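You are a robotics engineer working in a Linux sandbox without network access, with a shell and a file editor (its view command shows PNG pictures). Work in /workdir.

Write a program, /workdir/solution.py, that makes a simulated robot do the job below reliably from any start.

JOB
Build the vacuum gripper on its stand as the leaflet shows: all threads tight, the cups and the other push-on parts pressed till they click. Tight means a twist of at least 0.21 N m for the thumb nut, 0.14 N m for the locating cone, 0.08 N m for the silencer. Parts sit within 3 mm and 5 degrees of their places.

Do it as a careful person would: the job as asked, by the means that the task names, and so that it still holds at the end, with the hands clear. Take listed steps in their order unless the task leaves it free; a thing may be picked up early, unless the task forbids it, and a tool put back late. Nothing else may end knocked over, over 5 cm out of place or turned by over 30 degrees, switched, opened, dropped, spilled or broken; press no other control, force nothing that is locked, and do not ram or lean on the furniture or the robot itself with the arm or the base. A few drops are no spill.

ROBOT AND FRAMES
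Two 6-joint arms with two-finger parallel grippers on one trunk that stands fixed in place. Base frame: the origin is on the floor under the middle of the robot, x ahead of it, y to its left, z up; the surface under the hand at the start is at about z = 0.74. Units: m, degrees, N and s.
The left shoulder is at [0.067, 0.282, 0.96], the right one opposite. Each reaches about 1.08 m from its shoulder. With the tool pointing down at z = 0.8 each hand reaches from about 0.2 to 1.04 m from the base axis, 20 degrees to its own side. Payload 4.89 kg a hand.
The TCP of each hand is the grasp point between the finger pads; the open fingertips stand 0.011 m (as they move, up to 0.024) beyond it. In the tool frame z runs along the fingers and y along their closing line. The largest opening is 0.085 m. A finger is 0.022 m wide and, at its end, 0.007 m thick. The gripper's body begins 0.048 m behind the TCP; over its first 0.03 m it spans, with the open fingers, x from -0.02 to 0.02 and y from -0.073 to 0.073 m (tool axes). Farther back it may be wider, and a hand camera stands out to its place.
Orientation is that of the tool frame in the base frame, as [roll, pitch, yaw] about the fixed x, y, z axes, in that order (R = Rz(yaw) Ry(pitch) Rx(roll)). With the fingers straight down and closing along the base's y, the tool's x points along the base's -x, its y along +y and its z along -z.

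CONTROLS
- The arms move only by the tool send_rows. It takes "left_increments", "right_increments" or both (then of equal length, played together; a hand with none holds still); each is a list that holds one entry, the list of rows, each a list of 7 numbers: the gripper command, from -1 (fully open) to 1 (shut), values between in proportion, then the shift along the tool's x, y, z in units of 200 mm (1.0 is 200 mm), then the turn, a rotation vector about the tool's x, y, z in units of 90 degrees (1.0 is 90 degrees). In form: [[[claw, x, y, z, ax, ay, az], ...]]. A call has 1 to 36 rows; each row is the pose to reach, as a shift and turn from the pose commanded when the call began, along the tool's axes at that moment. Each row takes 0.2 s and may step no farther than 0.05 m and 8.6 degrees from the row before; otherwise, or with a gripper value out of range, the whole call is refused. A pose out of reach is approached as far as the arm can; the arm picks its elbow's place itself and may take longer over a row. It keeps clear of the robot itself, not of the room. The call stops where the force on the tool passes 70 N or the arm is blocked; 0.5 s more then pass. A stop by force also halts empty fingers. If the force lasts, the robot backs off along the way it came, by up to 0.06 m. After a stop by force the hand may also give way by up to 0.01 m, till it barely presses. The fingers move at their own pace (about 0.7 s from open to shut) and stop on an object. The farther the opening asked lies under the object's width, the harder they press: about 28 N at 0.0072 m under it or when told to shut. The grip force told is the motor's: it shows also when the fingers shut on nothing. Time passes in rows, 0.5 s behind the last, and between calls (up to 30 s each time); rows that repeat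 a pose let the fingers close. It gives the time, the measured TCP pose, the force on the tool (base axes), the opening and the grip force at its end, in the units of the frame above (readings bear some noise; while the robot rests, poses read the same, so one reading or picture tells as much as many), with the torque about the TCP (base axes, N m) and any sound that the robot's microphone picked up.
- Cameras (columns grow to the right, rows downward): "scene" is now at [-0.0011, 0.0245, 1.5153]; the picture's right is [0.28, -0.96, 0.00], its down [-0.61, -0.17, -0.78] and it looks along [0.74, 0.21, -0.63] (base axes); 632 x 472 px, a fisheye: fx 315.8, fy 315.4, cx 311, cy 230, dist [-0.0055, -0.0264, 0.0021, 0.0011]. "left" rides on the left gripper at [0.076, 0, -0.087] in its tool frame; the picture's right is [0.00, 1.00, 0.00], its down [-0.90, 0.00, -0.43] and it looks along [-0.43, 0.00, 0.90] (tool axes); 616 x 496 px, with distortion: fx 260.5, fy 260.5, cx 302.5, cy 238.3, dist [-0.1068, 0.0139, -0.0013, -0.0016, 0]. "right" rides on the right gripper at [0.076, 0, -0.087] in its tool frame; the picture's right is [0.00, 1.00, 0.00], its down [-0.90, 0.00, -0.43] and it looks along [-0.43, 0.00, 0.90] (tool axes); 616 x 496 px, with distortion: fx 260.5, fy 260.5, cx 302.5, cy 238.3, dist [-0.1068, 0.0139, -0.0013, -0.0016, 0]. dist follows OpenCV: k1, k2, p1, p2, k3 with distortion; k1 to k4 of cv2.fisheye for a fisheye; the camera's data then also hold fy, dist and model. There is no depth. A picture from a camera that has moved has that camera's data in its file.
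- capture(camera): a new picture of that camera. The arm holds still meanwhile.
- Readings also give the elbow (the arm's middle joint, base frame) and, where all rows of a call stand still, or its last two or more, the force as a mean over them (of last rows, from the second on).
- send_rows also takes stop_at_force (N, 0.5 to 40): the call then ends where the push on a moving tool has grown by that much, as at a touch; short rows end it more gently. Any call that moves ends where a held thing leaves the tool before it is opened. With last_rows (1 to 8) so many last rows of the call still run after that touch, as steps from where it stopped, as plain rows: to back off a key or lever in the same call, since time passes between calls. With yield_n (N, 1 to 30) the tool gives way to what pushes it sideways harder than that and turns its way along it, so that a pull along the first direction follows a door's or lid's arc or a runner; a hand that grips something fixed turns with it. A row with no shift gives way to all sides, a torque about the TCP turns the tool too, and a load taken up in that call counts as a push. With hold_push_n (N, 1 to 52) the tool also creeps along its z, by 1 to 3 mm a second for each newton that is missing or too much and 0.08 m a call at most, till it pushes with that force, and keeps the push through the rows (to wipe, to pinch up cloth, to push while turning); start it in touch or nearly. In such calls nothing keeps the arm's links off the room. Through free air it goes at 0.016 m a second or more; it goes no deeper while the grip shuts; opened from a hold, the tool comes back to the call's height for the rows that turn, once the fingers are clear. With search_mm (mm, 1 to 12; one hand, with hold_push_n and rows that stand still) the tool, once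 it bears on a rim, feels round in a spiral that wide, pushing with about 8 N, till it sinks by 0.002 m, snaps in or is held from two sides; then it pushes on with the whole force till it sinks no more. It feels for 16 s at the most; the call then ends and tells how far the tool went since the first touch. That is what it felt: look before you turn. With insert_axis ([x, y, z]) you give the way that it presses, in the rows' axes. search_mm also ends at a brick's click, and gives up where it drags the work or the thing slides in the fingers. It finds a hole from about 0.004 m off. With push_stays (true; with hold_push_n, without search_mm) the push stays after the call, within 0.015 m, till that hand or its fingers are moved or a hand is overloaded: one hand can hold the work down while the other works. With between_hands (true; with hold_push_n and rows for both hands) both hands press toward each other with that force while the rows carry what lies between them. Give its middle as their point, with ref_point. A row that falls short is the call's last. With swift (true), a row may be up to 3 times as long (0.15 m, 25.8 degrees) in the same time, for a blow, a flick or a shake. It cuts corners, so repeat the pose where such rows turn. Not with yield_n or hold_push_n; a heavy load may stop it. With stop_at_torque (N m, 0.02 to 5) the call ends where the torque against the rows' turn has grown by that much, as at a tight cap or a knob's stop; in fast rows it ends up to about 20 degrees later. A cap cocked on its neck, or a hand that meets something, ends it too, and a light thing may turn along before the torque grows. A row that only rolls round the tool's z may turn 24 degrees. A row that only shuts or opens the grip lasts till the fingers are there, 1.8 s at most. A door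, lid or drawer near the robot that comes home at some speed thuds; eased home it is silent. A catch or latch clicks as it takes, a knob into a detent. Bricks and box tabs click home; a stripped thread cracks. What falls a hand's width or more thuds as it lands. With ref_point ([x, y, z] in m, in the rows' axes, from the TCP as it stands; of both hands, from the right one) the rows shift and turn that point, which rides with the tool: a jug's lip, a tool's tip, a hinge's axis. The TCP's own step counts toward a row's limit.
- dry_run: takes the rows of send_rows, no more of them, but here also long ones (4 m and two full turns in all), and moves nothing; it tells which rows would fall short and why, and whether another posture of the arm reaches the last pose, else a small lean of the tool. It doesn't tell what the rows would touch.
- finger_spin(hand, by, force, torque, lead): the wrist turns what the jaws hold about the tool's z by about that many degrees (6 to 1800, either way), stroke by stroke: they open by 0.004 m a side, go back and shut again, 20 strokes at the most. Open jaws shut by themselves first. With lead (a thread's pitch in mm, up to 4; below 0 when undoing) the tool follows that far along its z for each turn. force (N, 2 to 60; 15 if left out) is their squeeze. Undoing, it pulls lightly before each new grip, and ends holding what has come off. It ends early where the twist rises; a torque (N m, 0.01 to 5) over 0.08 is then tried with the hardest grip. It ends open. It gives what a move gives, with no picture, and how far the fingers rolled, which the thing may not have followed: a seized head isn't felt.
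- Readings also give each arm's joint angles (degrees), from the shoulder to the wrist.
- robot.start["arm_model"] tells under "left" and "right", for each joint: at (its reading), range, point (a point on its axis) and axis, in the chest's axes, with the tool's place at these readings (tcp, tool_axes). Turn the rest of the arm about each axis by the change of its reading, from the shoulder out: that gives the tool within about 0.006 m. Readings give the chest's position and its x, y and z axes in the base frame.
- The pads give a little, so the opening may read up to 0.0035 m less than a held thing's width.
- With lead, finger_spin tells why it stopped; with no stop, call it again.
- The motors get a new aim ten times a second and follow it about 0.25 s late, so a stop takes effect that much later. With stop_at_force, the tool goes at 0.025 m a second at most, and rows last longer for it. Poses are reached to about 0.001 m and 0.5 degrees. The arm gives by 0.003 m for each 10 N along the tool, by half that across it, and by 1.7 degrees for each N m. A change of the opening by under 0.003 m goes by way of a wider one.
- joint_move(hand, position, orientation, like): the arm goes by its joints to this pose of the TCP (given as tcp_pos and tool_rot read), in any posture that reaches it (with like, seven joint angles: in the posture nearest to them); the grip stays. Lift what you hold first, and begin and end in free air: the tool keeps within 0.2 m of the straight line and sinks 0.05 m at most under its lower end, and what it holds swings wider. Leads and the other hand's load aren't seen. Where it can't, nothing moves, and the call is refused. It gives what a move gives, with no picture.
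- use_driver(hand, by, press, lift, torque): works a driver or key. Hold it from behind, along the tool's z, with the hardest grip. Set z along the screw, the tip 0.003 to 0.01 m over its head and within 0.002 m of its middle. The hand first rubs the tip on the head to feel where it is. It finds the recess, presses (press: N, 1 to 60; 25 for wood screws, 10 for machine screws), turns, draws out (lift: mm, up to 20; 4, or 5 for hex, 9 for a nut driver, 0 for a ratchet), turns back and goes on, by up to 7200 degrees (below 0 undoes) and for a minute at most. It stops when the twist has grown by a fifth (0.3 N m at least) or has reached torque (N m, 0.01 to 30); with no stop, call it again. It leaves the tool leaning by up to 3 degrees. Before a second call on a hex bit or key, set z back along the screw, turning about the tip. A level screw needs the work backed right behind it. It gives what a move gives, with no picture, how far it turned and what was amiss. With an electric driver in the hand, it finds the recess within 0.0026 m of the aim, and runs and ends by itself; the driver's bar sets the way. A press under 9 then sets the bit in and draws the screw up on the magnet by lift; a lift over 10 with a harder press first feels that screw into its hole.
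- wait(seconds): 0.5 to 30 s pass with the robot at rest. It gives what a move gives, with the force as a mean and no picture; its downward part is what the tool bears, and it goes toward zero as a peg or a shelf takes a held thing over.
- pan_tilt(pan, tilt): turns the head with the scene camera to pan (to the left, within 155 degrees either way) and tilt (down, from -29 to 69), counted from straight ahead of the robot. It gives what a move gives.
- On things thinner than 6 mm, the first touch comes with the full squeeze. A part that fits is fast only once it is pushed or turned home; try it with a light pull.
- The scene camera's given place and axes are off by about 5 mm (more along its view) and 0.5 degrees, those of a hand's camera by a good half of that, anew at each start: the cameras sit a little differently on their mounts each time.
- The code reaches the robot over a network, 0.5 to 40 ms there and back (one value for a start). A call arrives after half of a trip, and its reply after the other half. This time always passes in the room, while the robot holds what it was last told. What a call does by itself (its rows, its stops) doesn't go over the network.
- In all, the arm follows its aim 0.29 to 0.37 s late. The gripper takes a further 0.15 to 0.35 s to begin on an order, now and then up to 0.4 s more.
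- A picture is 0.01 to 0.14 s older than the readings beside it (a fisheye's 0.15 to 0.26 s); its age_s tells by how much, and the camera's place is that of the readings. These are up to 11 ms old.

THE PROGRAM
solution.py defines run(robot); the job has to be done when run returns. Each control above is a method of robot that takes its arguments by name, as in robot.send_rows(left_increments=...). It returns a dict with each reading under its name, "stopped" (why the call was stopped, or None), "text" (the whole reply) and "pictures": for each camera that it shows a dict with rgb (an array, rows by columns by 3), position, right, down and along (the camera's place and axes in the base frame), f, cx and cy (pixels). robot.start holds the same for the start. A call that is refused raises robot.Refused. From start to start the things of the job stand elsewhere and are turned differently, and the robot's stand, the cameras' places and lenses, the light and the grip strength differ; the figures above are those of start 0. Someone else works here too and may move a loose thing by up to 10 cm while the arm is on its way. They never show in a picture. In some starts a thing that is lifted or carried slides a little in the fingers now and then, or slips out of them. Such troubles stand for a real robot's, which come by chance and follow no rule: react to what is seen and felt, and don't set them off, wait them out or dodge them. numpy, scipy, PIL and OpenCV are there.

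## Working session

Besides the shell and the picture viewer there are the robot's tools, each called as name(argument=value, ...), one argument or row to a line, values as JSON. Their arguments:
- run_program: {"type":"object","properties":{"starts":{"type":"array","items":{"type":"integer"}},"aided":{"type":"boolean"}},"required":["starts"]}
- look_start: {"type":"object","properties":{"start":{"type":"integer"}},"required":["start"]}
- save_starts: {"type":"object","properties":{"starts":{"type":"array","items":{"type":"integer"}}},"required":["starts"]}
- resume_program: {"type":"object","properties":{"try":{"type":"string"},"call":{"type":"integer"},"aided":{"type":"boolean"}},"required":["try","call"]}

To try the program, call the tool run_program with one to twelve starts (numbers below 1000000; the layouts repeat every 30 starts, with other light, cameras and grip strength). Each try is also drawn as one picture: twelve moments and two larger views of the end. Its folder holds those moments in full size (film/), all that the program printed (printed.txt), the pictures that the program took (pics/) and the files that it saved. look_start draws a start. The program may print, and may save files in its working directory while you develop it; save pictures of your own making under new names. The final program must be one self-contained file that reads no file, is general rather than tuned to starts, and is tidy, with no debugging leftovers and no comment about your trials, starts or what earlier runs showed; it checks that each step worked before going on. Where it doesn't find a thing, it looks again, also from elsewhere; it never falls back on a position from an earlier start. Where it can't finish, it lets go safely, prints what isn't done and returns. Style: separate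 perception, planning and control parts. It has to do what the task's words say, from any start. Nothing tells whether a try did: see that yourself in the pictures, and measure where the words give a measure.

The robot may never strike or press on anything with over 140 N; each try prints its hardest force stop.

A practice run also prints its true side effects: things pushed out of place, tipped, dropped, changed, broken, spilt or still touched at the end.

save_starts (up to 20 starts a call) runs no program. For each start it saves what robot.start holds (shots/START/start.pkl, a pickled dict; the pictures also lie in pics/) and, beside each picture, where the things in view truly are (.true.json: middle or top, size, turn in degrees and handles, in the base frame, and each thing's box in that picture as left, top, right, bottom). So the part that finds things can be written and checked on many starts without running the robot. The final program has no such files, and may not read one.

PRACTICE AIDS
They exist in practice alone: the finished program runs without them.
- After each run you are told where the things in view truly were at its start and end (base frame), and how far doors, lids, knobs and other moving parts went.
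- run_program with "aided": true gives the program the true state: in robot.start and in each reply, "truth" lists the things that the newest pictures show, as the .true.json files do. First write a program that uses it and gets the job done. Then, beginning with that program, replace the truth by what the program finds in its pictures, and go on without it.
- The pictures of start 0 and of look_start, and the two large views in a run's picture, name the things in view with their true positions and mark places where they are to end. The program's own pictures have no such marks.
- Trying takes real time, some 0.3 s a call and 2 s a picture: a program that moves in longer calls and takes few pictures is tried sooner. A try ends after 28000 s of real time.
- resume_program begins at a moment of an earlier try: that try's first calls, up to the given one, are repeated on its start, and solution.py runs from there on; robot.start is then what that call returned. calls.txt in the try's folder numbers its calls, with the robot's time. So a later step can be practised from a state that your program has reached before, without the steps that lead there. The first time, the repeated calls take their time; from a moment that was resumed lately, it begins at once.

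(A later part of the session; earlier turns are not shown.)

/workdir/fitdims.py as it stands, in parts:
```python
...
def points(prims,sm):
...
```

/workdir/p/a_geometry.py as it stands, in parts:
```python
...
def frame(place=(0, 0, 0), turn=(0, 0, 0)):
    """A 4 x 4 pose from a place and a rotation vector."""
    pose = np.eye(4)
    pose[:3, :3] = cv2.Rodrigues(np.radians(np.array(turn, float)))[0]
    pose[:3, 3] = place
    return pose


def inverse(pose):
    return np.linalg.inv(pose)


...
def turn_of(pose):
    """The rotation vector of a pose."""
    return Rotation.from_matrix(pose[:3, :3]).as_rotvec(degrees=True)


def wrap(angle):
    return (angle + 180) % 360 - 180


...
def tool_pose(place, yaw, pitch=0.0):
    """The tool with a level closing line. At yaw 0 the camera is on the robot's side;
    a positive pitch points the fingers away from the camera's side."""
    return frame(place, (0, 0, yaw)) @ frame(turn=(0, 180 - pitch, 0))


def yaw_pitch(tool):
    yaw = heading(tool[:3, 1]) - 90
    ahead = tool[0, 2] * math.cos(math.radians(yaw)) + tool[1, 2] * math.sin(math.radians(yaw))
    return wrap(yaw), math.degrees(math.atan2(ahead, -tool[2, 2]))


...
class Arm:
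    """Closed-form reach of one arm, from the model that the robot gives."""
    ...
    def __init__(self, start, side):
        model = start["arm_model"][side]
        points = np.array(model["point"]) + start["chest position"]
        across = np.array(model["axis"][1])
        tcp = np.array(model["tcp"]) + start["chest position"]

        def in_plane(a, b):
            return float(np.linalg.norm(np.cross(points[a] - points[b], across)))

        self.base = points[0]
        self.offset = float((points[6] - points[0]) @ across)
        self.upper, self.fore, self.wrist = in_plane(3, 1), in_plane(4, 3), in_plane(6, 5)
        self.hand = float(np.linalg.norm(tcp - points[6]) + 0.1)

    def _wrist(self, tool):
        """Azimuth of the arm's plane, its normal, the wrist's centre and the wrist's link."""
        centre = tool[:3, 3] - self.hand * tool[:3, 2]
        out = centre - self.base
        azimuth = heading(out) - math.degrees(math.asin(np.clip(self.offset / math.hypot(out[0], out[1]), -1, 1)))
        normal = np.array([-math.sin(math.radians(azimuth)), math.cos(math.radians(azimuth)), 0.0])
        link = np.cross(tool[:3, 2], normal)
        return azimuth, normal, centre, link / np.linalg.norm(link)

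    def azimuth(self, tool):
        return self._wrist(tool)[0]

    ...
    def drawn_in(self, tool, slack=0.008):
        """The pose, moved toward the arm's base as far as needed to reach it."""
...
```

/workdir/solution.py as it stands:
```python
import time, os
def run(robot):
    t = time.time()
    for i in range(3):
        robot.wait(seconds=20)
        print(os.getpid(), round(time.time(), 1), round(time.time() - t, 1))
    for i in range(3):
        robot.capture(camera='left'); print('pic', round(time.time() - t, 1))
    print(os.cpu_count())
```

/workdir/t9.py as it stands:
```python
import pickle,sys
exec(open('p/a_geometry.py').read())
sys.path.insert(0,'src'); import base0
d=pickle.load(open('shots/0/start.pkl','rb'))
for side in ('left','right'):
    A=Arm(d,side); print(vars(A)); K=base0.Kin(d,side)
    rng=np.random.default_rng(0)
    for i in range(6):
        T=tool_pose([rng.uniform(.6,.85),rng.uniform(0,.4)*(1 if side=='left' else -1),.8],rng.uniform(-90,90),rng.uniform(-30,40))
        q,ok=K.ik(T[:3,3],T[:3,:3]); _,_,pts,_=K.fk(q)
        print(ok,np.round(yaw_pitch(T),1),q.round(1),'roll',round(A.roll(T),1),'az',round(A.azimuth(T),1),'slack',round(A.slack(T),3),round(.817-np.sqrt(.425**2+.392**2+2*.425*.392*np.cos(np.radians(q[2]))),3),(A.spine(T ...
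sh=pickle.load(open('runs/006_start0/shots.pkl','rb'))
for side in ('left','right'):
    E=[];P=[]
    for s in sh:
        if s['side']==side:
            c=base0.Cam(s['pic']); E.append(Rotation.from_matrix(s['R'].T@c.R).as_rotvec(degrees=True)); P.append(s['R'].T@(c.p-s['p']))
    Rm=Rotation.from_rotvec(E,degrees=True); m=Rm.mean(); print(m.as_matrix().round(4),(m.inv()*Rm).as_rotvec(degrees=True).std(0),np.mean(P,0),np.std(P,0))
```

```bash
cd /workdir; python3 - <<'EOF'
s=open('p/a_geometry.py').read()
old=s[s.index('        across = np.array(model["axis"][1])'):s.index('    def _wrist')]
new='''        across, along = np.array(model["axis"][1]), np.array(model["axis"][6])
        tcp = np.array(model["tcp"]) + start["chest position"]
        self.base = points[0]
        self.offset = float((points[6] - points[0]) @ across)
        self.upper = float(np.linalg.norm(np.cross(points[3] - points[1], across)))
        self.fore = float(np.linalg.norm(np.cross(points[4] - points[3], across)))
        self.wrist = float(np.linalg.norm(np.cross(points[6] - points[5], along)))
        self.hand = abs(float((tcp - points[5]) @ along))

'''
s=s.replace(old,new)
s=s.rstrip()+'''

    def between(self, start, goal, step=0.045):
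        """Poses from start to goal, which turn the way that the last joint allows."""
        ends = []
        for pose in (start, goal):
            (yaw, pitch), azimuth = yaw_pitch(pose), self.azimuth(pose)
            ends.append(np.array([*pose[:3, 3], azimuth + wrap(yaw - azimuth), pitch]))
        change = ends[1] - ends[0]
        count = max(1, math.ceil(np.linalg.norm(change[:3]) / step), math.ceil(math.hypot(*change[3:]) / 8))
        stops = [ends[0] + change * (i + 1) / count for i in range(count)]
        return [tool_pose(stop[:3], stop[3], stop[4]) for stop in stops]

'''
open('p/a_geometry.py','w').write(s)
EOF
python3 t9.py | head -14
cat > src/collect.py <<'EOF'
import pickle
class Hand:
    def __init__(self, robot, side):
        self.robot, self.side, self.arm = robot, side, Arm(robot.start, side)
        self.claw = -1.0
        self._note(robot.start)
        self.aim, self.doubt = self.tool, 1.0
    def _note(self, reply):
        self.reply = reply
        self.tool = frame(reply[self.side + "_tcp_pos"])
        self.tool[:3, :3] = Rotation.from_euler("xyz", reply[self.side + "_tool_rot"], degrees=True).as_matrix()
        self.gap = reply[self.side + "_finger_gap"]
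    def follow(self, poses, **options):
        poses = list(poses) + poses[-1:]
        for first in range(0, len(poses), 18):
            part = poses[first:first + 18]
            steps = [inverse(self.aim) @ pose for pose in part]
            rows = [[self.claw, *map(float, step[:3, 3] / 0.2), *map(float, turn_of(step) / 90)] for step in steps]
            self._note(self.robot.send_rows(**{self.side + "_increments": [rows]}, **options))
            if self.reply['stopped']: print(self.reply['stopped'])
            self.aim = self.tool
            if np.linalg.norm(self.tool[:3,3]-part[-1][:3,3])>.005: print('short', self.reply['text'][-300:])
    def go(self, pose):
        self.follow([self.arm.drawn_in(p) for p in self.arm.between(self.aim, pose)])
def run(robot):
    S = []
    H = {s: Hand(robot, s) for s in ('left', 'right')}
    def shot(h, name):
        r = robot.capture(camera=h.side); h._note(r); d = dict(r['pictures'][h.side]); d['rgb'] = cv2.imencode('.png', d['rgb'])[1]
        S.append(dict(name=name, side=h.side, pic=d, tool=h.tool, gap=h.gap, truth=r.get('truth')))
    sg = dict(left=1, right=-1)
    for s, h in H.items(): h.go(tool_pose([.45, .6 * sg[s], 1.05], 0))
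    for s, h in H.items():
        k = sg[s]
        for y in (.55, .33, .11): h.go(tool_pose([.76, y * k, .97], 0)); shot(h, 'near')
        h.go(tool_pose([.78, -.02 * k, .92], 90 * k)); shot(h, 'cal')
        h.go(tool_pose([.78, .04 * k, .92], 165 * k - 25 * k)); shot(h, 'cal')
        h.go(tool_pose([.82, .12 * k, .92], -90 * k)); shot(h, 'cal')
        for y in (.11, .33, .55): h.go(tool_pose([.93, y * k, .97], 0, 10)); shot(h, 'far')
        h.go(tool_pose([.45, .6 * k, 1.05], 0))
    pickle.dump(dict(shots=S, start={k: v for k, v in robot.start.items() if k != 'pictures'}), open('survey.pkl', 'wb'))
EOF
cat p/a_geometry.py src/collect.py > solution.py
```

```text
{'base': array([0.0601, 0.4199, 0.9601]), 'offset': -0.13400552, 'upper': 0.42500079169985355, 'fore': 0.39198679160527844, 'wrist': 0.0999967212295728, 'hand': 0.24201857}
True [-82.6 -28.8] [ 21.7  58.2  53.7  96.9 115.  -57.6] roll -57.6 az -21.7 slack 0.088 0.088 [ 0.003  0.007 -0.   ]
True [19.2 21.1] [ -4.4  42.5  93.6 156.5  95.3  13.8] roll 13.8 az 4.4 slack 0.257 0.257 [-0.001  0.007 -0.   ]
True [ 56.9 -29.8] [-14.6  46.   75.7  98.7  70.5  38.2] roll 38.2 az 14.6 slack 0.171 0.172 [-0.002  0.007 -0.   ]
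True [ 41.3 -17.7] [15.1 67.2 34.1 91.3 75.3 55.2] roll 55.2 az -15.1 slack 0.036 0.036 [ 0.002  0.007 -0.   ]
True [-36.1  -0.4] [  5.3  50.6  68.  118.2  90.2 -30.8] roll -30.8 az -5.3 slack 0.139 0.139 [ 0.001  0.007 -0.   ]
True [30.7 15.3] [ 27.1  36.3 100.  144.6 102.9  56.9] roll 56.9 az -27.1 slack 0.291 0.291 [ 0.003  0.006 -0.   ]
{'base': array([ 0.0601, -0.4201,  0.9601]), 'offset': 0.13397361, 'upper': 0.42506235115564117, 'fore': 0.39197137349354805, 'wrist': 0.10004327114156955, 'hand': 0.24210996999999998}
True [-82.6 -28.8] [  4.9  47.5  79.  125.1  61.2  87.2] roll -87.2 az 5.0 slack 0.186 0.186 [ 0.001 -0.007  0.   ]
True [19.2 21.1] [ -9.4  41.7  94.7 155.   80.1 -27. ] roll 27.0 az -9.4 slack 0.263 0.263 [-0.001 -0.007  0.   ]
True [ 56.9 -29.8] [  1.   47.8  73.8 103.7 114.3 -52. ] roll 52.0 az 1.0 slack 0.163 0.163 [ 0.    -0.007  0.   ]
False [ 41.3 -17.7] [ 21.   88.4   2.   60.   96.  -19.5] roll 19.4 az 21.1 slack -0.012 0.0 [-0.    -0.007  0.039]
True [-36.1  -0.4] [  5.1  50.5  68.1 118.3  89.7  41.2] roll -41.2 az 5.1 slack 0.14 0.14 [ 0.001 -0.007  0.   ]
True [30.7 15.3] [ 21.5  34.1 106.9 156.1  87.6  -8.9] roll 8.9 az 21.5 slack 0.33 0.33 [ 0.003 -0.007  0.   ]
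```

run_program(
  starts=[0,1,2,3,4,5,6,7,8,9,10,11],
  aided=true,
)

```text
start 0: the program crashed; ended at 8 s after 4 calls; force stops 0; side effects: none; picture: runs/017_start0/film.png
truly, at the start (base frame, m): gripper beam middle [0.886, 0.223, 0.766], turned 28.0 degrees; cross arm middle [0.819, 0.397, 0.766], turned -89.0 degrees; coil spring middle [0.754, -0.093, 0.752], turned -35.0 degrees; coil spring middle [0.746, 0.023, 0.752], turned 106.0 degrees; cross arm middle [0.88, 0.476, 0.766], turned 101.0 degrees; coil spring middle [0.753, -0.054, 0.752], turned -11.0 degrees; coil spring middle [0.809, -0.096, 0.752], turned 6.0 degrees; thumb nut middle [0.764, -0.37, 0.75], turned -78.0 degrees; locating cone middle [0.825, -0.391, 0.775], turned 2.0 degrees; bellows cup middle [1.022, -0.104, 0.755], turned 116.0 degrees; bellows cup middle [1.003, -0.225, 0.755], turned -47.0 degrees; thumb nut middle [0.966, -0.047, 0.75], turned -74.0 degrees; locating cone middle [0.908, -0.133, 0.775], turned 163.0 degrees; bellows cup middle [0.645, -0.359, 0.755], turned -123.0 degrees; bellows cup middle [0.704, -0.094, 0.755], turned 91.0 degrees; vacuum ejector middle [0.696, -0.247, 0.759], turned 118.0 degrees
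truly, at the end (base frame, m): gripper beam middle [0.886, 0.223, 0.766], turned 28.0 degrees; cross arm middle [0.819, 0.397, 0.766], turned -89.0 degrees; coil spring middle [0.754, -0.093, 0.752], turned -35.0 degrees; coil spring middle [0.746, 0.023, 0.752], turned 106.0 degrees; cross arm middle [0.88, 0.476, 0.766], turned 101.0 degrees; coil spring middle [0.753, -0.054, 0.752], turned -11.0 degrees; coil spring middle [0.809, -0.096, 0.752], turned 6.0 degrees; thumb nut middle [0.764, -0.37, 0.75], turned -78.0 degrees; locating cone middle [0.825, -0.391, 0.775], turned 2.0 degrees; bellows cup middle [1.022, -0.104, 0.755], turned 116.0 degrees; bellows cup middle [1.003, -0.225, 0.755], turned -47.0 degrees; thumb nut middle [0.966, -0.047, 0.75], turned -74.0 degrees; locating cone middle [0.908, -0.133, 0.775], turned 163.0 degrees; bellows cup middle [0.645, -0.359, 0.755], turned -123.0 degrees; bellows cup middle [0.704, -0.094, 0.755], turned 91.0 degrees; vacuum ejector middle [0.696, -0.247, 0.759], turned 118.0 degrees
Traceback (most recent call last):
  File "solution.py", line 193, in run
    for y in (.55, .33, .11): h.go(tool_pose([.76, y * k, .97], 0)); shot(h, 'near')
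                                                                     ~~~~^^^^^^^^^^^
  File "solution.py", line 187, in shot
    r = robot.capture(camera=h.side); h._note(r); d = dict(r['pictures'][h.side]); d['rgb'] = cv2.imencode('.png', d['rgb'])[1]
                                      ~~~~~~~^^^
  File "solution.py", line 168, in _note
    self.tool = frame(reply[self.side + "_tcp_pos"])
                      ~~~~~^^^^^^^^^^^^^^^^^^^^^^^^
KeyError: 'left_tcp_pos'

start 1: the program crashed; ended at 8 s after 4 calls; force stops 0; side effects: none; picture: runs/017_start1/film.png
truly, at the start (base frame, m): gripper beam middle [0.865, 0.3, 0.766], turned -2.0 degrees; cross arm middle [0.989, 0.405, 0.766], turned -89.0 degrees; coil spring middle [0.732, 0.043, 0.752], turned 114.0 degrees; coil spring middle [0.849, 0.192, 0.752], turned -125.0 degrees; cross arm middle [0.826, 0.514, 0.766], turned 86.0 degrees; coil spring middle [0.961, 0.176, 0.752], turned 178.0 degrees; coil spring middle [0.749, -0.414, 0.752], turned -168.0 degrees; thumb nut middle [0.67, -0.357, 0.75], turned -6.0 degrees; locating cone middle [0.895, -0.347, 0.775], turned -74.0 degrees; bellows cup middle [0.888, -0.101, 0.755], turned -176.0 degrees; bellows cup middle [1.119, -0.35, 0.755], turned 112.0 degrees; thumb nut middle [0.85, -0.298, 0.75], turned 139.0 degrees; locating cone middle [0.727, -0.233, 0.775], turned -152.0 degrees; bellows cup middle [1.053, -0.23, 0.755], turned -167.0 degrees; bellows cup middle [0.814, -0.504, 0.755], turned 147.0 degrees; vacuum ejector middle [0.959, -0.519, 0.759], turned -65.0 degrees
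truly, at the end (base frame, m): gripper beam middle [0.865, 0.3, 0.766], turned -2.0 degrees; cross arm middle [0.989, 0.405, 0.766], turned -89.0 degrees; coil spring middle [0.732, 0.043, 0.752], turned 114.0 degrees; coil spring middle [0.849, 0.192, 0.752], turned -125.0 degrees; cross arm middle [0.826, 0.514, 0.766], turned 86.0 degrees; coil spring middle [0.961, 0.176, 0.752], turned 178.0 degrees; thumb nut middle [0.67, -0.357, 0.75], turned -6.0 degrees; locating cone middle [0.895, -0.347, 0.775], turned -74.0 degrees; bellows cup middle [0.888, -0.101, 0.755], turned -176.0 degrees; bellows cup middle [1.119, -0.35, 0.755], turned 112.0 degrees; locating cone middle [0.727, -0.233, 0.775], turned -152.0 degrees; bellows cup middle [1.053, -0.23, 0.755], turned -167.0 degrees; bellows cup middle [0.814, -0.504, 0.755], turned 147.0 degrees; vacuum ejector middle [0.959, -0.519, 0.759], turned -65.0 degrees; silencer middle [0.687, -0.505, 0.76], turned 114.0 degrees; part sensor middle [0.808, -0.249, 0.768], turned 100.0 degrees
short _joint angles: [-4.7, -1.6, 0.0, 97.5, 96.0, 90.0, -4.8]
right_elbow: [0.0452, -0.4112, 1.3847]
left joints allow a turn about the tool's z of: [130.0, -210.0]
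chest position: [-0.0, -0.0, 0.96]
chest axes: [[1.0, 0.0001, 0.0], [-0.0001, 1.0, 0.0001], [0.0, -0.0001, 1.0]]
head pan, tilt: [0.3, 42.3]
short nt angles: [-43.2, -10.4, 0.0, 113.1, 102.7, 90.0, -43.2]
right_elbow: [0.008, -0.3638, 1.3778]
left joints allow a turn about the tool's z of: [150.0, -190.0]
chest position: [-0.0, -0.0, 0.96]
chest axes: [[1.0, -0.0001, 0.0001], [0.0001, 1.0, 0.0], [-0.0001, 0.0, 1.0]]
head pan, tilt: [0.3, 42.3]
Traceback (most recent call last):
  File "solution.py", line 193, in run
    for y in (.55, .33, .11): h.go(tool_pose([.76, y * k, .97], 0)); shot(h, 'near')
                                                                     ~~~~^^^^^^^^^^^
  File "solution.py", line 187, in shot
    r = robot.capture(camera=h.side); h._note(r); d = dict(r['pictures'][h.side]); d['rgb'] = cv2.imencode('.png', d['rgb'])[1]
                                      ~~~~~~~^^^
  File "solution.py", line 168, in _note
    self.tool = frame(reply[self.side + "_tcp_pos"])
                      ~~~~~^^^^^^^^^^^^^^^^^^^^^^^^
KeyError: 'left_tcp_pos'

start 2: the program crashed; ended at 8 s after 4 calls; force stops 0; side effects: none; picture: runs/017_start2/film.png
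truly, at the start (base frame, m): gripper beam middle [0.853, 0.169, 0.766], turned -21.0 degrees; cross arm middle [0.755, 0.357, 0.766], turned 75.0 degrees; coil spring middle [0.656, 0.009, 0.752], turned 58.0 degrees; coil spring middle [0.703, -0.008, 0.752], turned -157.0 degrees; cross arm middle [0.767, 0.448, 0.766], turned 83.0 degrees; coil spring middle [0.65, -0.117, 0.752], turned -112.0 degrees; thumb nut middle [0.933, -0.382, 0.75], turned -29.0 degrees; locating cone middle [0.754, -0.519, 0.775], turned -121.0 degrees; bellows cup middle [0.731, -0.583, 0.755], turned -164.0 degrees; bellows cup middle [1.049, -0.347, 0.755], turned 118.0 degrees; locating cone middle [1.089, -0.451, 0.775], turned -98.0 degrees; bellows cup middle [0.808, -0.181, 0.755], turned -106.0 degrees; bellows cup middle [0.7, -0.107, 0.755], turned -164.0 degrees; vacuum ejector middle [0.853, -0.43, 0.759], turned -69.0 degrees; silencer middle [0.713, -0.321, 0.76], turned -164.0 degrees; vacuum filter middle [0.97, -0.557, 0.757], turned -71.0 degrees
truly, at the end (base frame, m): gripper beam middle [0.853, 0.169, 0.766], turned -21.0 degrees; cross arm middle [0.755, 0.357, 0.766], turned 75.0 degrees; coil spring middle [0.656, 0.009, 0.752], turned 58.0 degrees; coil spring middle [0.703, -0.008, 0.752], turned -157.0 degrees; cross arm middle [0.767, 0.448, 0.766], turned 83.0 degrees; coil spring middle [0.65, -0.117, 0.752], turned -112.0 degrees; thumb nut middle [0.933, -0.382, 0.75], turned -29.0 degrees; locating cone middle [0.754, -0.519, 0.775], turned -121.0 degrees; bellows cup middle [0.731, -0.583, 0.755], turned -164.0 degrees; bellows cup middle [1.049, -0.347, 0.755], turned 118.0 degrees; locating cone middle [1.089, -0.451, 0.775], turned -98.0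 degrees; bellows cup middle [0.808, -0.181, 0.755], turned -106.0 degrees; bellows cup middle [0.7, -0.107, 0.755], turned -164.0 degrees; vacuum ejector middle [0.853, -0.43, 0.759], turned -69.0 degrees; silencer middle [0.713, -0.321, 0.76], turned -164.0 degrees; vacuum filter middle [0.97, -0.557, 0.757], turned -71.0 degrees
Traceback (most recent call last):
  File "solution.py", line 193, in run
    for y in (.55, .33, .11): h.go(tool_pose([.76, y * k, .97], 0)); shot(h, 'near')
                                                                     ~~~~^^^^^^^^^^^
  File "solution.py", line 187, in shot
    r = robot.capture(camera=h.side); h._note(r); d = dict(r['pictures'][h.side]); d['rgb'] = cv2.imencode('.png', d['rgb'])[1]
                                      ~~~~~~~^^^
  File "solution.py", line 168, in _note
    self.tool = frame(reply[self.side + "_tcp_pos"])
                      ~~~~~^^^^^^^^^^^^^^^^^^^^^^^^
KeyError: 'left_tcp_pos'

start 3: the program crashed; ended at 9 s after 4 calls; force stops 0; side effects: none; picture: runs/017_start3/film.png
truly, at the start (base frame, m): gripper beam middle [0.82, 0.108, 0.766], turned 1.0 degrees; cross arm middle [0.901, 0.274, 0.766], turned 104.0 degrees; coil spring middle [0.719, 0.011, 0.752], turned 74.0 degrees; coil spring middle [0.811, -0.24, 0.752], turned -98.0 degrees; cross arm middle [0.887, 0.491, 0.766], turned -51.0 degrees; coil spring middle [0.701, -0.174, 0.752], turned -144.0 degrees; coil spring middle [0.845, -0.175, 0.752], turned 139.0 degrees; thumb nut middle [0.734, -0.094, 0.75], turned 93.0 degrees; locating cone middle [0.707, -0.602, 0.775], turned 127.0 degrees; bellows cup middle [0.857, -0.5, 0.755], turned -74.0 degrees; bellows cup middle [0.681, -0.285,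 0.755], turned -169.0 degrees; thumb nut middle [0.857, -0.245, 0.75], turned -85.0 degrees; locating cone middle [0.765, -0.532, 0.775], turned -94.0 degrees; bellows cup middle [0.737, -0.369, 0.755], turned 32.0 degrees; bellows cup middle [0.681, -0.436, 0.755], turned -51.0 degrees; vacuum ejector middle [1.073, -0.541, 0.759], turned -151.0 degrees
truly, at the end (base frame, m): gripper beam middle [0.82, 0.108, 0.766], turned 1.0 degrees; cross arm middle [0.901, 0.274, 0.766], turned 104.0 degrees; coil spring middle [0.719, 0.011, 0.752], turned 74.0 degrees; cross arm middle [0.887, 0.491, 0.766], turned -51.0 degrees; coil spring middle [0.701, -0.174, 0.752], turned -144.0 degrees; thumb nut middle [0.734, -0.094, 0.75], turned 93.0 degrees; locating cone middle [0.707, -0.602, 0.775], turned 127.0 degrees; bellows cup middle [0.857, -0.5, 0.755], turned -74.0 degrees; bellows cup middle [0.681, -0.285, 0.755], turned -169.0 degrees; locating cone middle [0.765, -0.532, 0.775], turned -94.0 degrees; bellows cup middle [0.737, -0.369, 0.755], turned 32.0 degrees; bellows cup middle [0.681, -0.436, 0.755], turned -51.0 degrees; vacuum ejector middle [1.073, -0.541, 0.759], turned -151.0 degrees; silencer middle [0.894, -0.192, 0.76], turned 164.0 degrees; vacuum filter middle [0.79, -0.198, 0.757], turned -93.0 degrees; part sensor middle [0.762, -0.486, 0.768], turned 118.0 degrees
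Traceback (most recent call last):
  File "solution.py", line 193, in run
    for y in (.55, .33, .11): h.go(tool_pose([.76, y * k, .97], 0)); shot(h, 'near')
                                                                     ~~~~^^^^^^^^^^^
  File "solution.py", line 187, in shot
    r = robot.capture(camera=h.side); h._note(r); d = dict(r['pictures'][h.side]); d['rgb'] = cv2.imencode('.png', d['rgb'])[1]
                                      ~~~~~~~^^^
  File "solution.py", line 168, in _note
    self.tool = frame(reply[self.side + "_tcp_pos"])
                      ~~~~~^^^^^^^^^^^^^^^^^^^^^^^^
KeyError: 'left_tcp_pos'

start 4: the program crashed; ended at 7 s after 4 calls; force stops 0; side effects: none; picture: runs/017_start4/film.png
truly, at the start (base frame, m): gripper beam middle [0.866, 0.254, 0.766], turned -160.0 degrees; cross arm middle [0.792, 0.525, 0.766], turned -99.0 degrees; coil spring middle [0.735, 0.083, 0.752], turned 33.0 degrees; cross arm middle [0.826, 0.421, 0.766], turned 102.0 degrees; coil spring middle [0.642, -0.171, 0.752], turned 128.0 degrees; coil spring middle [0.689, 0.005, 0.752], turned -134.0 degrees; thumb nut middle [0.739, -0.326, 0.75], turned -178.0 degrees; locating cone middle [0.796, -0.443, 0.775], turned -132.0 degrees; bellows cup middle [0.88, -0.303, 0.755], turned -36.0 degrees; bellows cup middle [1.0, -0.177, 0.755], turned -74.0 degrees; thumb nut middle [0.981, -0.408, 0.75], turned -79.0 degrees; locating cone middle [0.89, -0.24, 0.775], turned -3.0 degrees; bellows cup middle [0.684, -0.298, 0.755], turned 130.0 degrees; bellows cup middle [0.692, -0.402, 0.755], turned 56.0 degrees; vacuum ejector middle [0.845, -0.133, 0.759], turned -145.0 degrees; silencer middle [0.688, -0.134, 0.76],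 turned -128.0 degrees
truly, at the end (base frame, m): gripper beam middle [0.866, 0.254, 0.766], turned -160.0 degrees; cross arm middle [0.792, 0.525, 0.766], turned -99.0 degrees; coil spring middle [0.735, 0.083, 0.752], turned 33.0 degrees; coil spring middle [0.951, -0.038, 0.752], turned -38.0 degrees; cross arm middle [0.826, 0.421, 0.766], turned 102.0 degrees; coil spring middle [0.642, -0.171, 0.752], turned 128.0 degrees; coil spring middle [0.689, 0.005, 0.752], turned -134.0 degrees; thumb nut middle [0.739, -0.326, 0.75], turned -178.0 degrees; locating cone middle [0.796, -0.443, 0.775], turned -132.0 degrees; bellows cup middle [0.88, -0.303, 0.755], turned -36.0 degrees; bellows cup middle [1.0, -0.177, 0.755], turned -74.0 degrees; thumb nut middle [0.981, -0.408, 0.75], turned -79.0 degrees; locating cone middle [0.89, -0.24, 0.775], turned -3.0 degrees; bellows cup middle [0.684, -0.298, 0.755], turned 130.0 degrees; bellows cup middle [0.692, -0.402, 0.755], turned 56.0 degrees; vacuum ejector middle [0.845, -0.133, 0.759], turned -145.0 degrees
Traceback (most recent call last):
  File "solution.py", line 193, in run
    for y in (.55, .33, .11): h.go(tool_pose([.76, y * k, .97], 0)); shot(h, 'near')
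                                                                     ~~~~^^^^^^^^^^^
  File "solution.py", line 187, in shot
    r = robot.capture(camera=h.side); h._note(r); d = dict(r['pictures'][h.side]); d['rgb'] = cv2.imencode('.png', d['rgb'])[1]
                                      ~~~~~~~^^^
  File "solution.py", line 168, in _note
    self.tool = frame(reply[self.side + "_tcp_pos"])
                      ~~~~~^^^^^^^^^^^^^^^^^^^^^^^^
KeyError: 'left_tcp_pos'

start 5: the program crashed; ended at 8 s after 4 calls; force stops 0; side effects: none; picture: runs/017_start5/film.png
truly, at the start (base frame, m): gripper beam middle [0.889, 0.329, 0.766], turned -1.0 degrees; cross arm middle [0.849, 0.464, 0.766], turned -106.0 degrees; coil spring middle [0.777, -0.041, 0.752], turned -123.0 degrees; coil spring middle [0.667, -0.141, 0.752], turned -169.0 degrees; cross arm middle [0.914, 0.586, 0.766], turned -88.0 degrees; coil spring middle [0.762, -0.293, 0.752], turned 142.0 degrees; coil spring middle [0.7, 0.0, 0.752], turned -118.0 degrees; thumb nut middle [0.851, -0.334, 0.75], turned -169.0 degrees; locating cone middle [0.91, -0.339, 0.775], turned -13.0 degrees; bellows cup middle [0.677, -0.227, 0.755], turned -141.0 degrees; bellows cup middle [0.834, -0.022, 0.755], turned 120.0 degrees; thumb nut middle [0.847, -0.251, 0.75], turned -169.0 degrees; locating cone middle [0.661, -0.093, 0.775], turned 100.0 degrees; bellows cup middle [1.052, -0.409, 0.755], turned 140.0 degrees; bellows cup middle [0.664, -0.292, 0.755], turned -79.0 degrees; vacuum ejector middle [0.976, -0.182, 0.759], turned 128.0 degrees
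truly, at the end (base frame, m): gripper beam middle [0.889, 0.329, 0.766], turned -1.0 degrees; cross arm middle [0.849, 0.464, 0.766], turned -106.0 degrees; coil spring middle [0.777, -0.041, 0.752], turned -123.0 degrees; coil spring middle [0.667, -0.141, 0.752], turned -169.0 degrees; cross arm middle [0.914, 0.586, 0.766], turned -88.0 degrees; coil spring middle [0.7, 0.0, 0.752], turned -118.0 degrees; thumb nut middle [0.851, -0.334, 0.75], turned -169.0 degrees; locating cone middle [0.91, -0.339, 0.775], turned -13.0 degrees; bellows cup middle [0.677, -0.227, 0.755], turned -141.0 degrees; bellows cup middle [0.834, -0.022, 0.755], turned 120.0 degrees; locating cone middle [0.661, -0.093, 0.775], turned 100.0 degrees; bellows cup middle [1.052, -0.409, 0.755], turned 140.0 degrees; bellows cup middle [0.664, -0.292, 0.755], turned -79.0 degrees; vacuum ejector middle [0.976, -0.182, 0.759], turned 128.0 degrees; silencer middle [0.727, -0.348, 0.76], turned 136.0 degrees; vacuum filter middle [0.847, -0.114, 0.757], turned 43.0 degrees
Traceback (most recent call last):
  File "solution.py", line 193, in run
    for y in (.55, .33, .11): h.go(tool_pose([.76, y * k, .97], 0)); shot(h, 'near')
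                                                                     ~~~~^^^^^^^^^^^
  File "solution.py", line 187, in shot
    r = robot.capture(camera=h.side); h._note(r); d = dict(r['pictures'][h.side]); d['rgb'] = cv2.imencode('.png', d['rgb'])[1]
                                      ~~~~~~~^^^
  File "solution.py", line 168, in _note
    self.tool = frame(reply[self.side + "_tcp_pos"])
                      ~~~~~^^^^^^^^^^^^^^^^^^^^^^^^
KeyError: 'left_tcp_pos'

start 6: the program crashed; ended at 8 s after 4 calls; force stops 0; side effects: none; picture: runs/017_start6/film.png
truly, at the start (base frame, m): gripper beam middle [0.809, 0.321, 0.766], turned -9.0 degrees; cross arm middle [0.913, 0.578, 0.766], turned -110.0 degrees; coil spring middle [0.654, 0.12, 0.752], turned -176.0 degrees; coil spring middle [0.695, 0.083, 0.752], turned 55.0 degrees; cross arm middle [0.87, 0.466, 0.766], turned 97.0 degrees; coil spring middle [0.892, 0.185, 0.752], turned 91.0 degrees; coil spring middle [0.75, 0.131, 0.752], turned 99.0 degrees; thumb nut middle [0.8, -0.118, 0.75], turned -151.0 degrees; locating cone middle [0.815, -0.187, 0.775], turned 132.0 degrees; bellows cup middle [0.861, -0.089, 0.755], turned 59.0 degrees; bellows cup middle [0.873, -0.317, 0.755], turned -141.0 degrees; thumb nut middle [0.898, -0.241, 0.75], turned 56.0 degrees; locating cone middle [0.735, -0.347, 0.775], turned -74.0 degrees; bellows cup middle [0.735, 0.028, 0.755], turned -99.0 degrees; bellows cup middle [0.82, -0.411, 0.755], turned -86.0 degrees; vacuum ejector middle [0.756, -0.282, 0.759], turned -23.0 degrees
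truly, at the end (base frame, m): gripper beam middle [0.809, 0.321, 0.766], turned -9.0 degrees; cross arm middle [0.913, 0.578, 0.766], turned -110.0 degrees; coil spring middle [0.654, 0.12, 0.752], turned -176.0 degrees; coil spring middle [0.695, 0.083, 0.752], turned 55.0 degrees; cross arm middle [0.87, 0.466, 0.766], turned 97.0 degrees; coil spring middle [0.892, 0.185, 0.752], turned 91.0 degrees; coil spring middle [0.75, 0.131, 0.752], turned 99.0 degrees; thumb nut middle [0.8, -0.118, 0.75], turned -151.0 degrees; locating cone middle [0.815, -0.187, 0.775], turned 132.0 degrees; bellows cup middle [0.861, -0.089, 0.755], turned 59.0 degrees; bellows cup middle [0.873, -0.317, 0.755], turned -141.0 degrees; thumb nut middle [0.898, -0.241, 0.75], turned 56.0 degrees; locating cone middle [0.735, -0.347, 0.775], turned -74.0 degrees; bellows cup middle [0.735, 0.028, 0.755], turned -99.0 degrees; bellows cup middle [0.82, -0.411, 0.755], turned -86.0 degrees; vacuum ejector middle [0.756, -0.282, 0.759], turned -23.0 degrees
short es: [-43.3, -9.8, 0.0, 112.5, 102.7, 90.0, -43.3]
right_elbow: [0.0107, -0.3672, 1.3773]
left joints allow a turn about the tool's z of: [150.0, -190.0]
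chest position: [-0.0002, 0.0001, 0.9598]
chest axes: [[1.0, -0.0002, 0.0], [0.0002, 1.0, -0.0001], [0.0, 0.0001, 1.0]]
head pan, tilt: [4.2, 21.3]
Traceback (most recent call last):
  File "solution.py", line 193, in run
    for y in (.55, .33, .11): h.go(tool_pose([.76, y * k, .97], 0)); shot(h, 'near')
                                                                     ~~~~^^^^^^^^^^^
  File "solution.py", line 187, in shot
    r = robot.capture(camera=h.side); h._note(r); d = dict(r['pictures'][h.side]); d['rgb'] = cv2.imencode('.png', d['rgb'])[1]
                                      ~~~~~~~^^^
  File "solution.py", line 168, in _note
    self.tool = frame(reply[self.side + "_tcp_pos"])
                      ~~~~~^^^^^^^^^^^^^^^^^^^^^^^^
KeyError: 'left_tcp_pos'

start 7: the program crashed; ended at 8 s after 4 calls; force stops 0; side effects: none; picture: runs/017_start7/film.png
truly, at the start (base frame, m): gripper beam middle [0.839, 0.375, 0.766], turned 9.0 degrees; cross arm middle [0.787, 0.512, 0.766], turned 88.0 degrees; coil spring middle [0.697, 0.049, 0.752], turned 101.0 degrees; coil spring middle [0.642, 0.047, 0.752], turned -83.0 degrees; cross arm middle [0.822, 0.627, 0.766], turned 72.0 degrees; coil spring middle [0.754, 0.07, 0.752], turned -3.0 degrees; coil spring middle [0.811, 0.012, 0.752], turned 4.0 degrees; thumb nut middle [0.803, -0.216, 0.75], turned 166.0 degrees; locating cone middle [0.807, -0.291, 0.775], turned -86.0 degrees; bellows cup middle [0.738, 0.197, 0.755], turned -150.0 degrees; bellows cup middle [0.916, -0.122, 0.755], turned -173.0 degrees; thumb nut middle [0.908, -0.247, 0.75], turned 33.0 degrees; locating cone middle [0.784, -0.122, 0.775], turned 35.0 degrees; bellows cup middle [0.977, -0.158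, 0.755], turned -37.0 degrees; bellows cup middle [0.728, -0.074, 0.755], turned 178.0 degrees; vacuum ejector middle [0.84, -0.052, 0.759], turned 168.0 degrees
truly, at the end (base frame, m): gripper beam middle [0.839, 0.375, 0.766], turned 9.0 degrees; cross arm middle [0.787, 0.512, 0.766], turned 88.0 degrees; coil spring middle [0.697, 0.049, 0.752], turned 101.0 degrees; coil spring middle [0.642, 0.047, 0.752], turned -83.0 degrees; cross arm middle [0.822, 0.627, 0.766], turned 72.0 degrees; coil spring middle [0.754, 0.07, 0.752], turned -3.0 degrees; coil spring middle [0.811, 0.012, 0.752], turned 4.0 degrees; thumb nut middle [0.803, -0.216, 0.75], turned 166.0 degrees; locating cone middle [0.807, -0.291, 0.775], turned -86.0 degrees; bellows cup middle [0.738, 0.197, 0.755], turned -150.0 degrees; bellows cup middle [0.916, -0.122, 0.755], turned -173.0 degrees; locating cone middle [0.784, -0.122, 0.775], turned 35.0 degrees; bellows cup middle [0.977, -0.158, 0.755], turned -37.0 degrees; bellows cup middle [0.728, -0.074, 0.755], turned 178.0 degrees; vacuum ejector middle [0.84, -0.052, 0.759], turned 168.0 degrees; silencer middle [0.749, -0.428, 0.76], turned 158.0 degrees
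Traceback (most recent call last):
  File "solution.py", line 193, in run
    for y in (.55, .33, .11): h.go(tool_pose([.76, y * k, .97], 0)); shot(h, 'near')
                                                                     ~~~~^^^^^^^^^^^
  File "solution.py", line 187, in shot
    r = robot.capture(camera=h.side); h._note(r); d = dict(r['pictures'][h.side]); d['rgb'] = cv2.imencode('.png', d['rgb'])[1]
                                      ~~~~~~~^^^
  File "solution.py", line 168, in _note
    self.tool = frame(reply[self.side + "_tcp_pos"])
                      ~~~~~^^^^^^^^^^^^^^^^^^^^^^^^
KeyError: 'left_tcp_pos'

start 8: the program crashed; ended at 8 s after 4 calls; force stops 0; side effects: none; picture: runs/017_start8/film.png
truly, at the start (base frame, m): gripper beam middle [0.848, 0.352, 0.766], turned 2.0 degrees; cross arm middle [0.825, 0.457, 0.766], turned -90.0 degrees; coil spring middle [0.855, -0.137, 0.752], turned 25.0 degrees; coil spring middle [0.951, 0.203, 0.752], turned 73.0 degrees; cross arm middle [0.877, 0.595, 0.766], turned -138.0 degrees; coil spring middle [0.908, -0.127, 0.752], turned 73.0 degrees; thumb nut middle [0.794, -0.025, 0.75], turned 54.0 degrees; locating cone middle [0.979, -0.208, 0.775], turned 47.0 degrees; bellows cup middle [0.775, -0.167, 0.755], turned -80.0 degrees; bellows cup middle [0.929, -0.282, 0.755], turned 102.0 degrees; locating cone middle [0.804, -0.448, 0.775], turned -72.0 degrees; bellows cup middle [1.064, -0.186, 0.755], turned -161.0 degrees; bellows cup middle [0.712, -0.086, 0.755], turned -170.0 degrees; vacuum ejector middle [0.896, -0.056, 0.759], turned 124.0 degrees; silencer middle [0.793, -0.074, 0.76], turned 110.0 degrees; vacuum filter middle [0.681, -0.349, 0.757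], turned -169.0 degrees
truly, at the end (base frame, m): gripper beam middle [0.848, 0.352, 0.766], turned 2.0 degrees; cross arm middle [0.825, 0.457, 0.766], turned -90.0 degrees; coil spring middle [0.855, -0.137, 0.752], turned 25.0 degrees; coil spring middle [0.951, 0.203, 0.752], turned 73.0 degrees; cross arm middle [0.877, 0.595, 0.766], turned -138.0 degrees; coil spring middle [0.908, -0.127, 0.752], turned 73.0 degrees; coil spring middle [0.99, 0.126, 0.752], turned -18.0 degrees; thumb nut middle [0.794, -0.025, 0.75], turned 54.0 degrees; locating cone middle [0.979, -0.208, 0.775], turned 47.0 degrees; bellows cup middle [0.775, -0.167, 0.755], turned -80.0 degrees; bellows cup middle [0.929, -0.282, 0.755], turned 102.0 degrees; thumb nut middle [0.918, -0.418, 0.75], turned 57.0 degrees; locating cone middle [0.804, -0.448, 0.775], turned -72.0 degrees; bellows cup middle [1.064, -0.186, 0.755], turned -161.0 degrees; bellows cup middle [0.712, -0.086, 0.755], turned -170.0 degrees; vacuum ejector middle [0.896, -0.056, 0.759], turned 124.0 degrees
Traceback (most recent call last):
  File "solution.py", line 193, in run
    for y in (.55, .33, .11): h.go(tool_pose([.76, y * k, .97], 0)); shot(h, 'near')
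                                                                     ~~~~^^^^^^^^^^^
  File "solution.py", line 187, in shot
    r = robot.capture(camera=h.side); h._note(r); d = dict(r['pictures'][h.side]); d['rgb'] = cv2.imencode('.png', d['rgb'])[1]
                                      ~~~~~~~^^^
  File "solution.py", line 168, in _note
    self.tool = frame(reply[self.side + "_tcp_pos"])
                      ~~~~~^^^^^^^^^^^^^^^^^^^^^^^^
KeyError: 'left_tcp_pos'

start 9: the program crashed; ended at 8 s after 4 calls; force stops 0; side effects: none; picture: runs/017_start9/film.png
truly, at the start (base frame, m): gripper beam middle [0.805, 0.209, 0.766], turned 0.0 degrees; cross arm middle [0.808, 0.325, 0.766], turned 85.0 degrees; coil spring middle [0.751, -0.285, 0.752], turned -39.0 degrees; coil spring middle [0.746, 0.008, 0.752], turned 17.0 degrees; cross arm middle [0.966, 0.418, 0.766], turned 76.0 degrees; coil spring middle [0.668, -0.094, 0.752], turned -131.0 degrees; coil spring middle [0.956, -0.281, 0.752], turned -56.0 degrees; thumb nut middle [0.861, -0.352, 0.75], turned 5.0 degrees; locating cone middle [0.895, -0.24, 0.775], turned 56.0 degrees; bellows cup middle [0.834, -0.198, 0.755], turned -45.0 degrees; bellows cup middle [0.719, -0.075, 0.755], turned 159.0 degrees; thumb nut middle [0.771, -0.159, 0.75], turned -51.0 degrees; locating cone middle [0.958, -0.163, 0.775], turned -11.0 degrees; bellows cup middle [0.721, -0.346, 0.755], turned 43.0 degrees; bellows cup middle [0.799, -0.624, 0.755], turned -7.0 degrees; vacuum ejector middle [0.992, -0.099, 0.759], turned -16.0 degrees
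truly, at the end (base frame, m): gripper beam middle [0.805, 0.209, 0.766], turned 0.0 degrees; cross arm middle [0.808, 0.325, 0.766], turned 85.0 degrees; coil spring middle [0.751, -0.285, 0.752], turned -39.0 degrees; coil spring middle [0.746, 0.008, 0.752], turned 17.0 degrees; cross arm middle [0.966, 0.418, 0.766], turned 76.0 degrees; coil spring middle [0.668, -0.094, 0.752], turned -131.0 degrees; locating cone middle [0.895, -0.24, 0.775], turned 56.0 degrees; bellows cup middle [0.834, -0.198, 0.755], turned -45.0 degrees; bellows cup middle [0.719, -0.075, 0.755], turned 159.0 degrees; thumb nut middle [0.771, -0.159, 0.75], turned -51.0 degrees; locating cone middle [0.958, -0.163, 0.775], turned -11.0 degrees; bellows cup middle [0.721, -0.346, 0.755], turned 43.0 degrees; bellows cup middle [0.799, -0.624, 0.755], turned -7.0 degrees; vacuum ejector middle [0.992, -0.099, 0.759], turned -16.0 degrees; silencer middle [0.792, -0.339, 0.76], turned -101.0 degrees; part sensor middle [0.806, -0.422, 0.768], turned -162.0 degrees
Traceback (most recent call last):
  File "solution.py", line 193, in run
    for y in (.55, .33, .11): h.go(tool_pose([.76, y * k, .97], 0)); shot(h, 'near')
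                                                                     ~~~~^^^^^^^^^^^
  File "solution.py", line 187, in shot
    r = robot.capture(camera=h.side); h._note(r); d = dict(r['pictures'][h.side]); d['rgb'] = cv2.imencode('.png', d['rgb'])[1]
                                      ~~~~~~~^^^
  File "solution.py", line 168, in _note
    self.tool = frame(reply[self.side + "_tcp_pos"])
                      ~~~~~^^^^^^^^^^^^^^^^^^^^^^^^
KeyError: 'left_tcp_pos'

start 10: the program crashed; ended at 8 s after 4 calls; force stops 0; side effects: none; picture: runs/017_start10/film.png
truly, at the start (base frame, m): gripper beam middle [0.862, 0.174, 0.766], turned 176.0 degrees; cross arm middle [0.913, 0.293, 0.766], turned -88.0 degrees; coil spring middle [0.647, -0.223, 0.752], turned 84.0 degrees; coil spring middle [0.681, -0.168, 0.752], turned 16.0 degrees; cross arm middle [0.842, 0.465, 0.766], turned -26.0 degrees; coil spring middle [0.743, -0.013, 0.752], turned -51.0 degrees; coil spring middle [0.777, -0.498, 0.752], turned 117.0 degrees; thumb nut middle [0.912, -0.412, 0.75], turned 128.0 degrees; locating cone middle [0.984, -0.057, 0.775], turned -20.0 degrees; bellows cup middle [0.819, -0.378, 0.755], turned -60.0 degrees; bellows cup middle [0.922, -0.233, 0.755], turned -25.0 degrees; thumb nut middle [1.036, -0.503, 0.75], turned 76.0 degrees; locating cone middle [0.694, -0.544, 0.775], turned -92.0 degrees; bellows cup middle [0.698, -0.381, 0.755], turned 44.0 degrees; bellows cup middle [0.931, -0.489, 0.755], turned 35.0 degrees; vacuum ejector middle [0.758, -0.201, 0.759], turned -100.0 degrees
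truly, at the end (base frame, m): gripper beam middle [0.862, 0.174, 0.766], turned 176.0 degrees; cross arm middle [0.913, 0.293, 0.766], turned -88.0 degrees; coil spring middle [0.647, -0.223, 0.752], turned 84.0 degrees; coil spring middle [0.681, -0.168, 0.752], turned 16.0 degrees; cross arm middle [0.842, 0.465, 0.766], turned -26.0 degrees; coil spring middle [0.743, -0.013, 0.752], turned -51.0 degrees; coil spring middle [0.777, -0.498, 0.752], turned 117.0 degrees; thumb nut middle [0.912, -0.412, 0.75], turned 128.0 degrees; locating cone middle [0.984, -0.057, 0.775], turned -20.0 degrees; bellows cup middle [0.819, -0.378, 0.755], turned -60.0 degrees; bellows cup middle [0.922, -0.233, 0.755], turned -25.0 degrees; locating cone middle [0.694, -0.544, 0.775], turned -92.0 degrees; bellows cup middle [0.698, -0.381, 0.755], turned 44.0 degrees; bellows cup middle [0.931, -0.489, 0.755], turned 35.0 degrees; vacuum ejector middle [0.758, -0.201, 0.759], turned -100.0 degrees; silencer middle [0.677, -0.6, 0.76], turned -141.0 degrees
Traceback (most recent call last):
  File "solution.py", line 193, in run
    for y in (.55, .33, .11): h.go(tool_pose([.76, y * k, .97], 0)); shot(h, 'near')
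                                                                     ~~~~^^^^^^^^^^^
  File "solution.py", line 187, in shot
    r = robot.capture(camera=h.side); h._note(r); d = dict(r['pictures'][h.side]); d['rgb'] = cv2.imencode('.png', d['rgb'])[1]
                                      ~~~~~~~^^^
  File "solution.py", line 168, in _note
    self.tool = frame(reply[self.side + "_tcp_pos"])
                      ~~~~~^^^^^^^^^^^^^^^^^^^^^^^^
KeyError: 'left_tcp_pos'

start 11: the program crashed; ended at 8 s after 4 calls; force stops 0; side effects: none; picture: runs/017_start11/film.png
truly, at the start (base frame, m): gripper beam middle [0.869, 0.243, 0.766], turned -1.0 degrees; cross arm middle [0.885, 0.378, 0.766], turned 100.0 degrees; coil spring middle [0.986, 0.049, 0.752], turned 103.0 degrees; coil spring middle [0.676, 0.268, 0.752], turned 128.0 degrees; cross arm middle [0.823, 0.536, 0.766], turned -64.0 degrees; coil spring middle [0.744, 0.115, 0.752], turned -165.0 degrees; coil spring middle [0.833, -0.254, 0.752], turned 135.0 degrees; thumb nut middle [0.879, -0.132, 0.75], turned 12.0 degrees; locating cone middle [0.833, -0.21, 0.775], turned -75.0 degrees; bellows cup middle [0.954, -0.277, 0.755], turned 21.0 degrees; bellows cup middle [0.681, -0.139, 0.755], turned 172.0 degrees; thumb nut middle [0.733, 0.067, 0.75], turned -169.0 degrees; locating cone middle [0.9, -0.408, 0.775], turned 2.0 degrees; bellows cup middle [0.701, -0.529, 0.755], turned 151.0 degrees; bellows cup middle [0.948, -0.515, 0.755], turned -127.0 degrees; vacuum ejector middle [0.979, -0.031, 0.759], turned 164.0 degrees
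truly, at the end (base frame, m): gripper beam middle [0.869, 0.243, 0.766], turned -1.0 degrees; cross arm middle [0.885, 0.378, 0.766], turned 100.0 degrees; coil spring middle [0.986, 0.049, 0.752], turned 103.0 degrees; coil spring middle [0.676, 0.268, 0.752], turned 128.0 degrees; cross arm middle [0.823, 0.536, 0.766], turned -64.0 degrees; coil spring middle [0.744, 0.115, 0.752], turned -165.0 degrees; locating cone middle [0.833, -0.21, 0.775], turned -75.0 degrees; bellows cup middle [0.954, -0.277, 0.755], turned 21.0 degrees; bellows cup middle [0.681, -0.139, 0.755], turned 172.0 degrees; thumb nut middle [0.733, 0.067, 0.75], turned -169.0 degrees; locating cone middle [0.9, -0.408, 0.775], turned 2.0 degrees; bellows cup middle [0.701, -0.529, 0.755], turned 151.0 degrees; bellows cup middle [0.948, -0.515, 0.755], turned -127.0 degrees; vacuum ejector middle [0.979, -0.031, 0.759], turned 164.0 degrees; silencer middle [0.667, -0.44, 0.76], turned 65.0 degrees; vacuum filter middle [0.978, -0.208, 0.757], turned -121.0 degrees
Traceback (most recent call last):
  File "solution.py", line 193, in run
    for y in (.55, .33, .11): h.go(tool_pose([.76, y * k, .97], 0)); shot(h, 'near')
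                                                                     ~~~~^^^^^^^^^^^
  File "solution.py", line 187, in shot
    r = robot.capture(camera=h.side); h._note(r); d = dict(r['pictures'][h.side]); d['rgb'] = cv2.imencode('.png', d['rgb'])[1]
                                      ~~~~~~~^^^
  File "solution.py", line 168, in _note
    self.tool = frame(reply[self.side + "_tcp_pos"])
                      ~~~~~^^^^^^^^^^^^^^^^^^^^^^^^
KeyError: 'left_tcp_pos'
```

```bash
cd /workdir; ls runs | tail -12; df -h . | tail -1
```

```text
017_start0
017_start1
017_start10
017_start11
017_start2
017_start3
017_start4
017_start5
017_start6
017_start7
017_start8
017_start9
/dev/vda        252G  1.9G   80G   3% /
```

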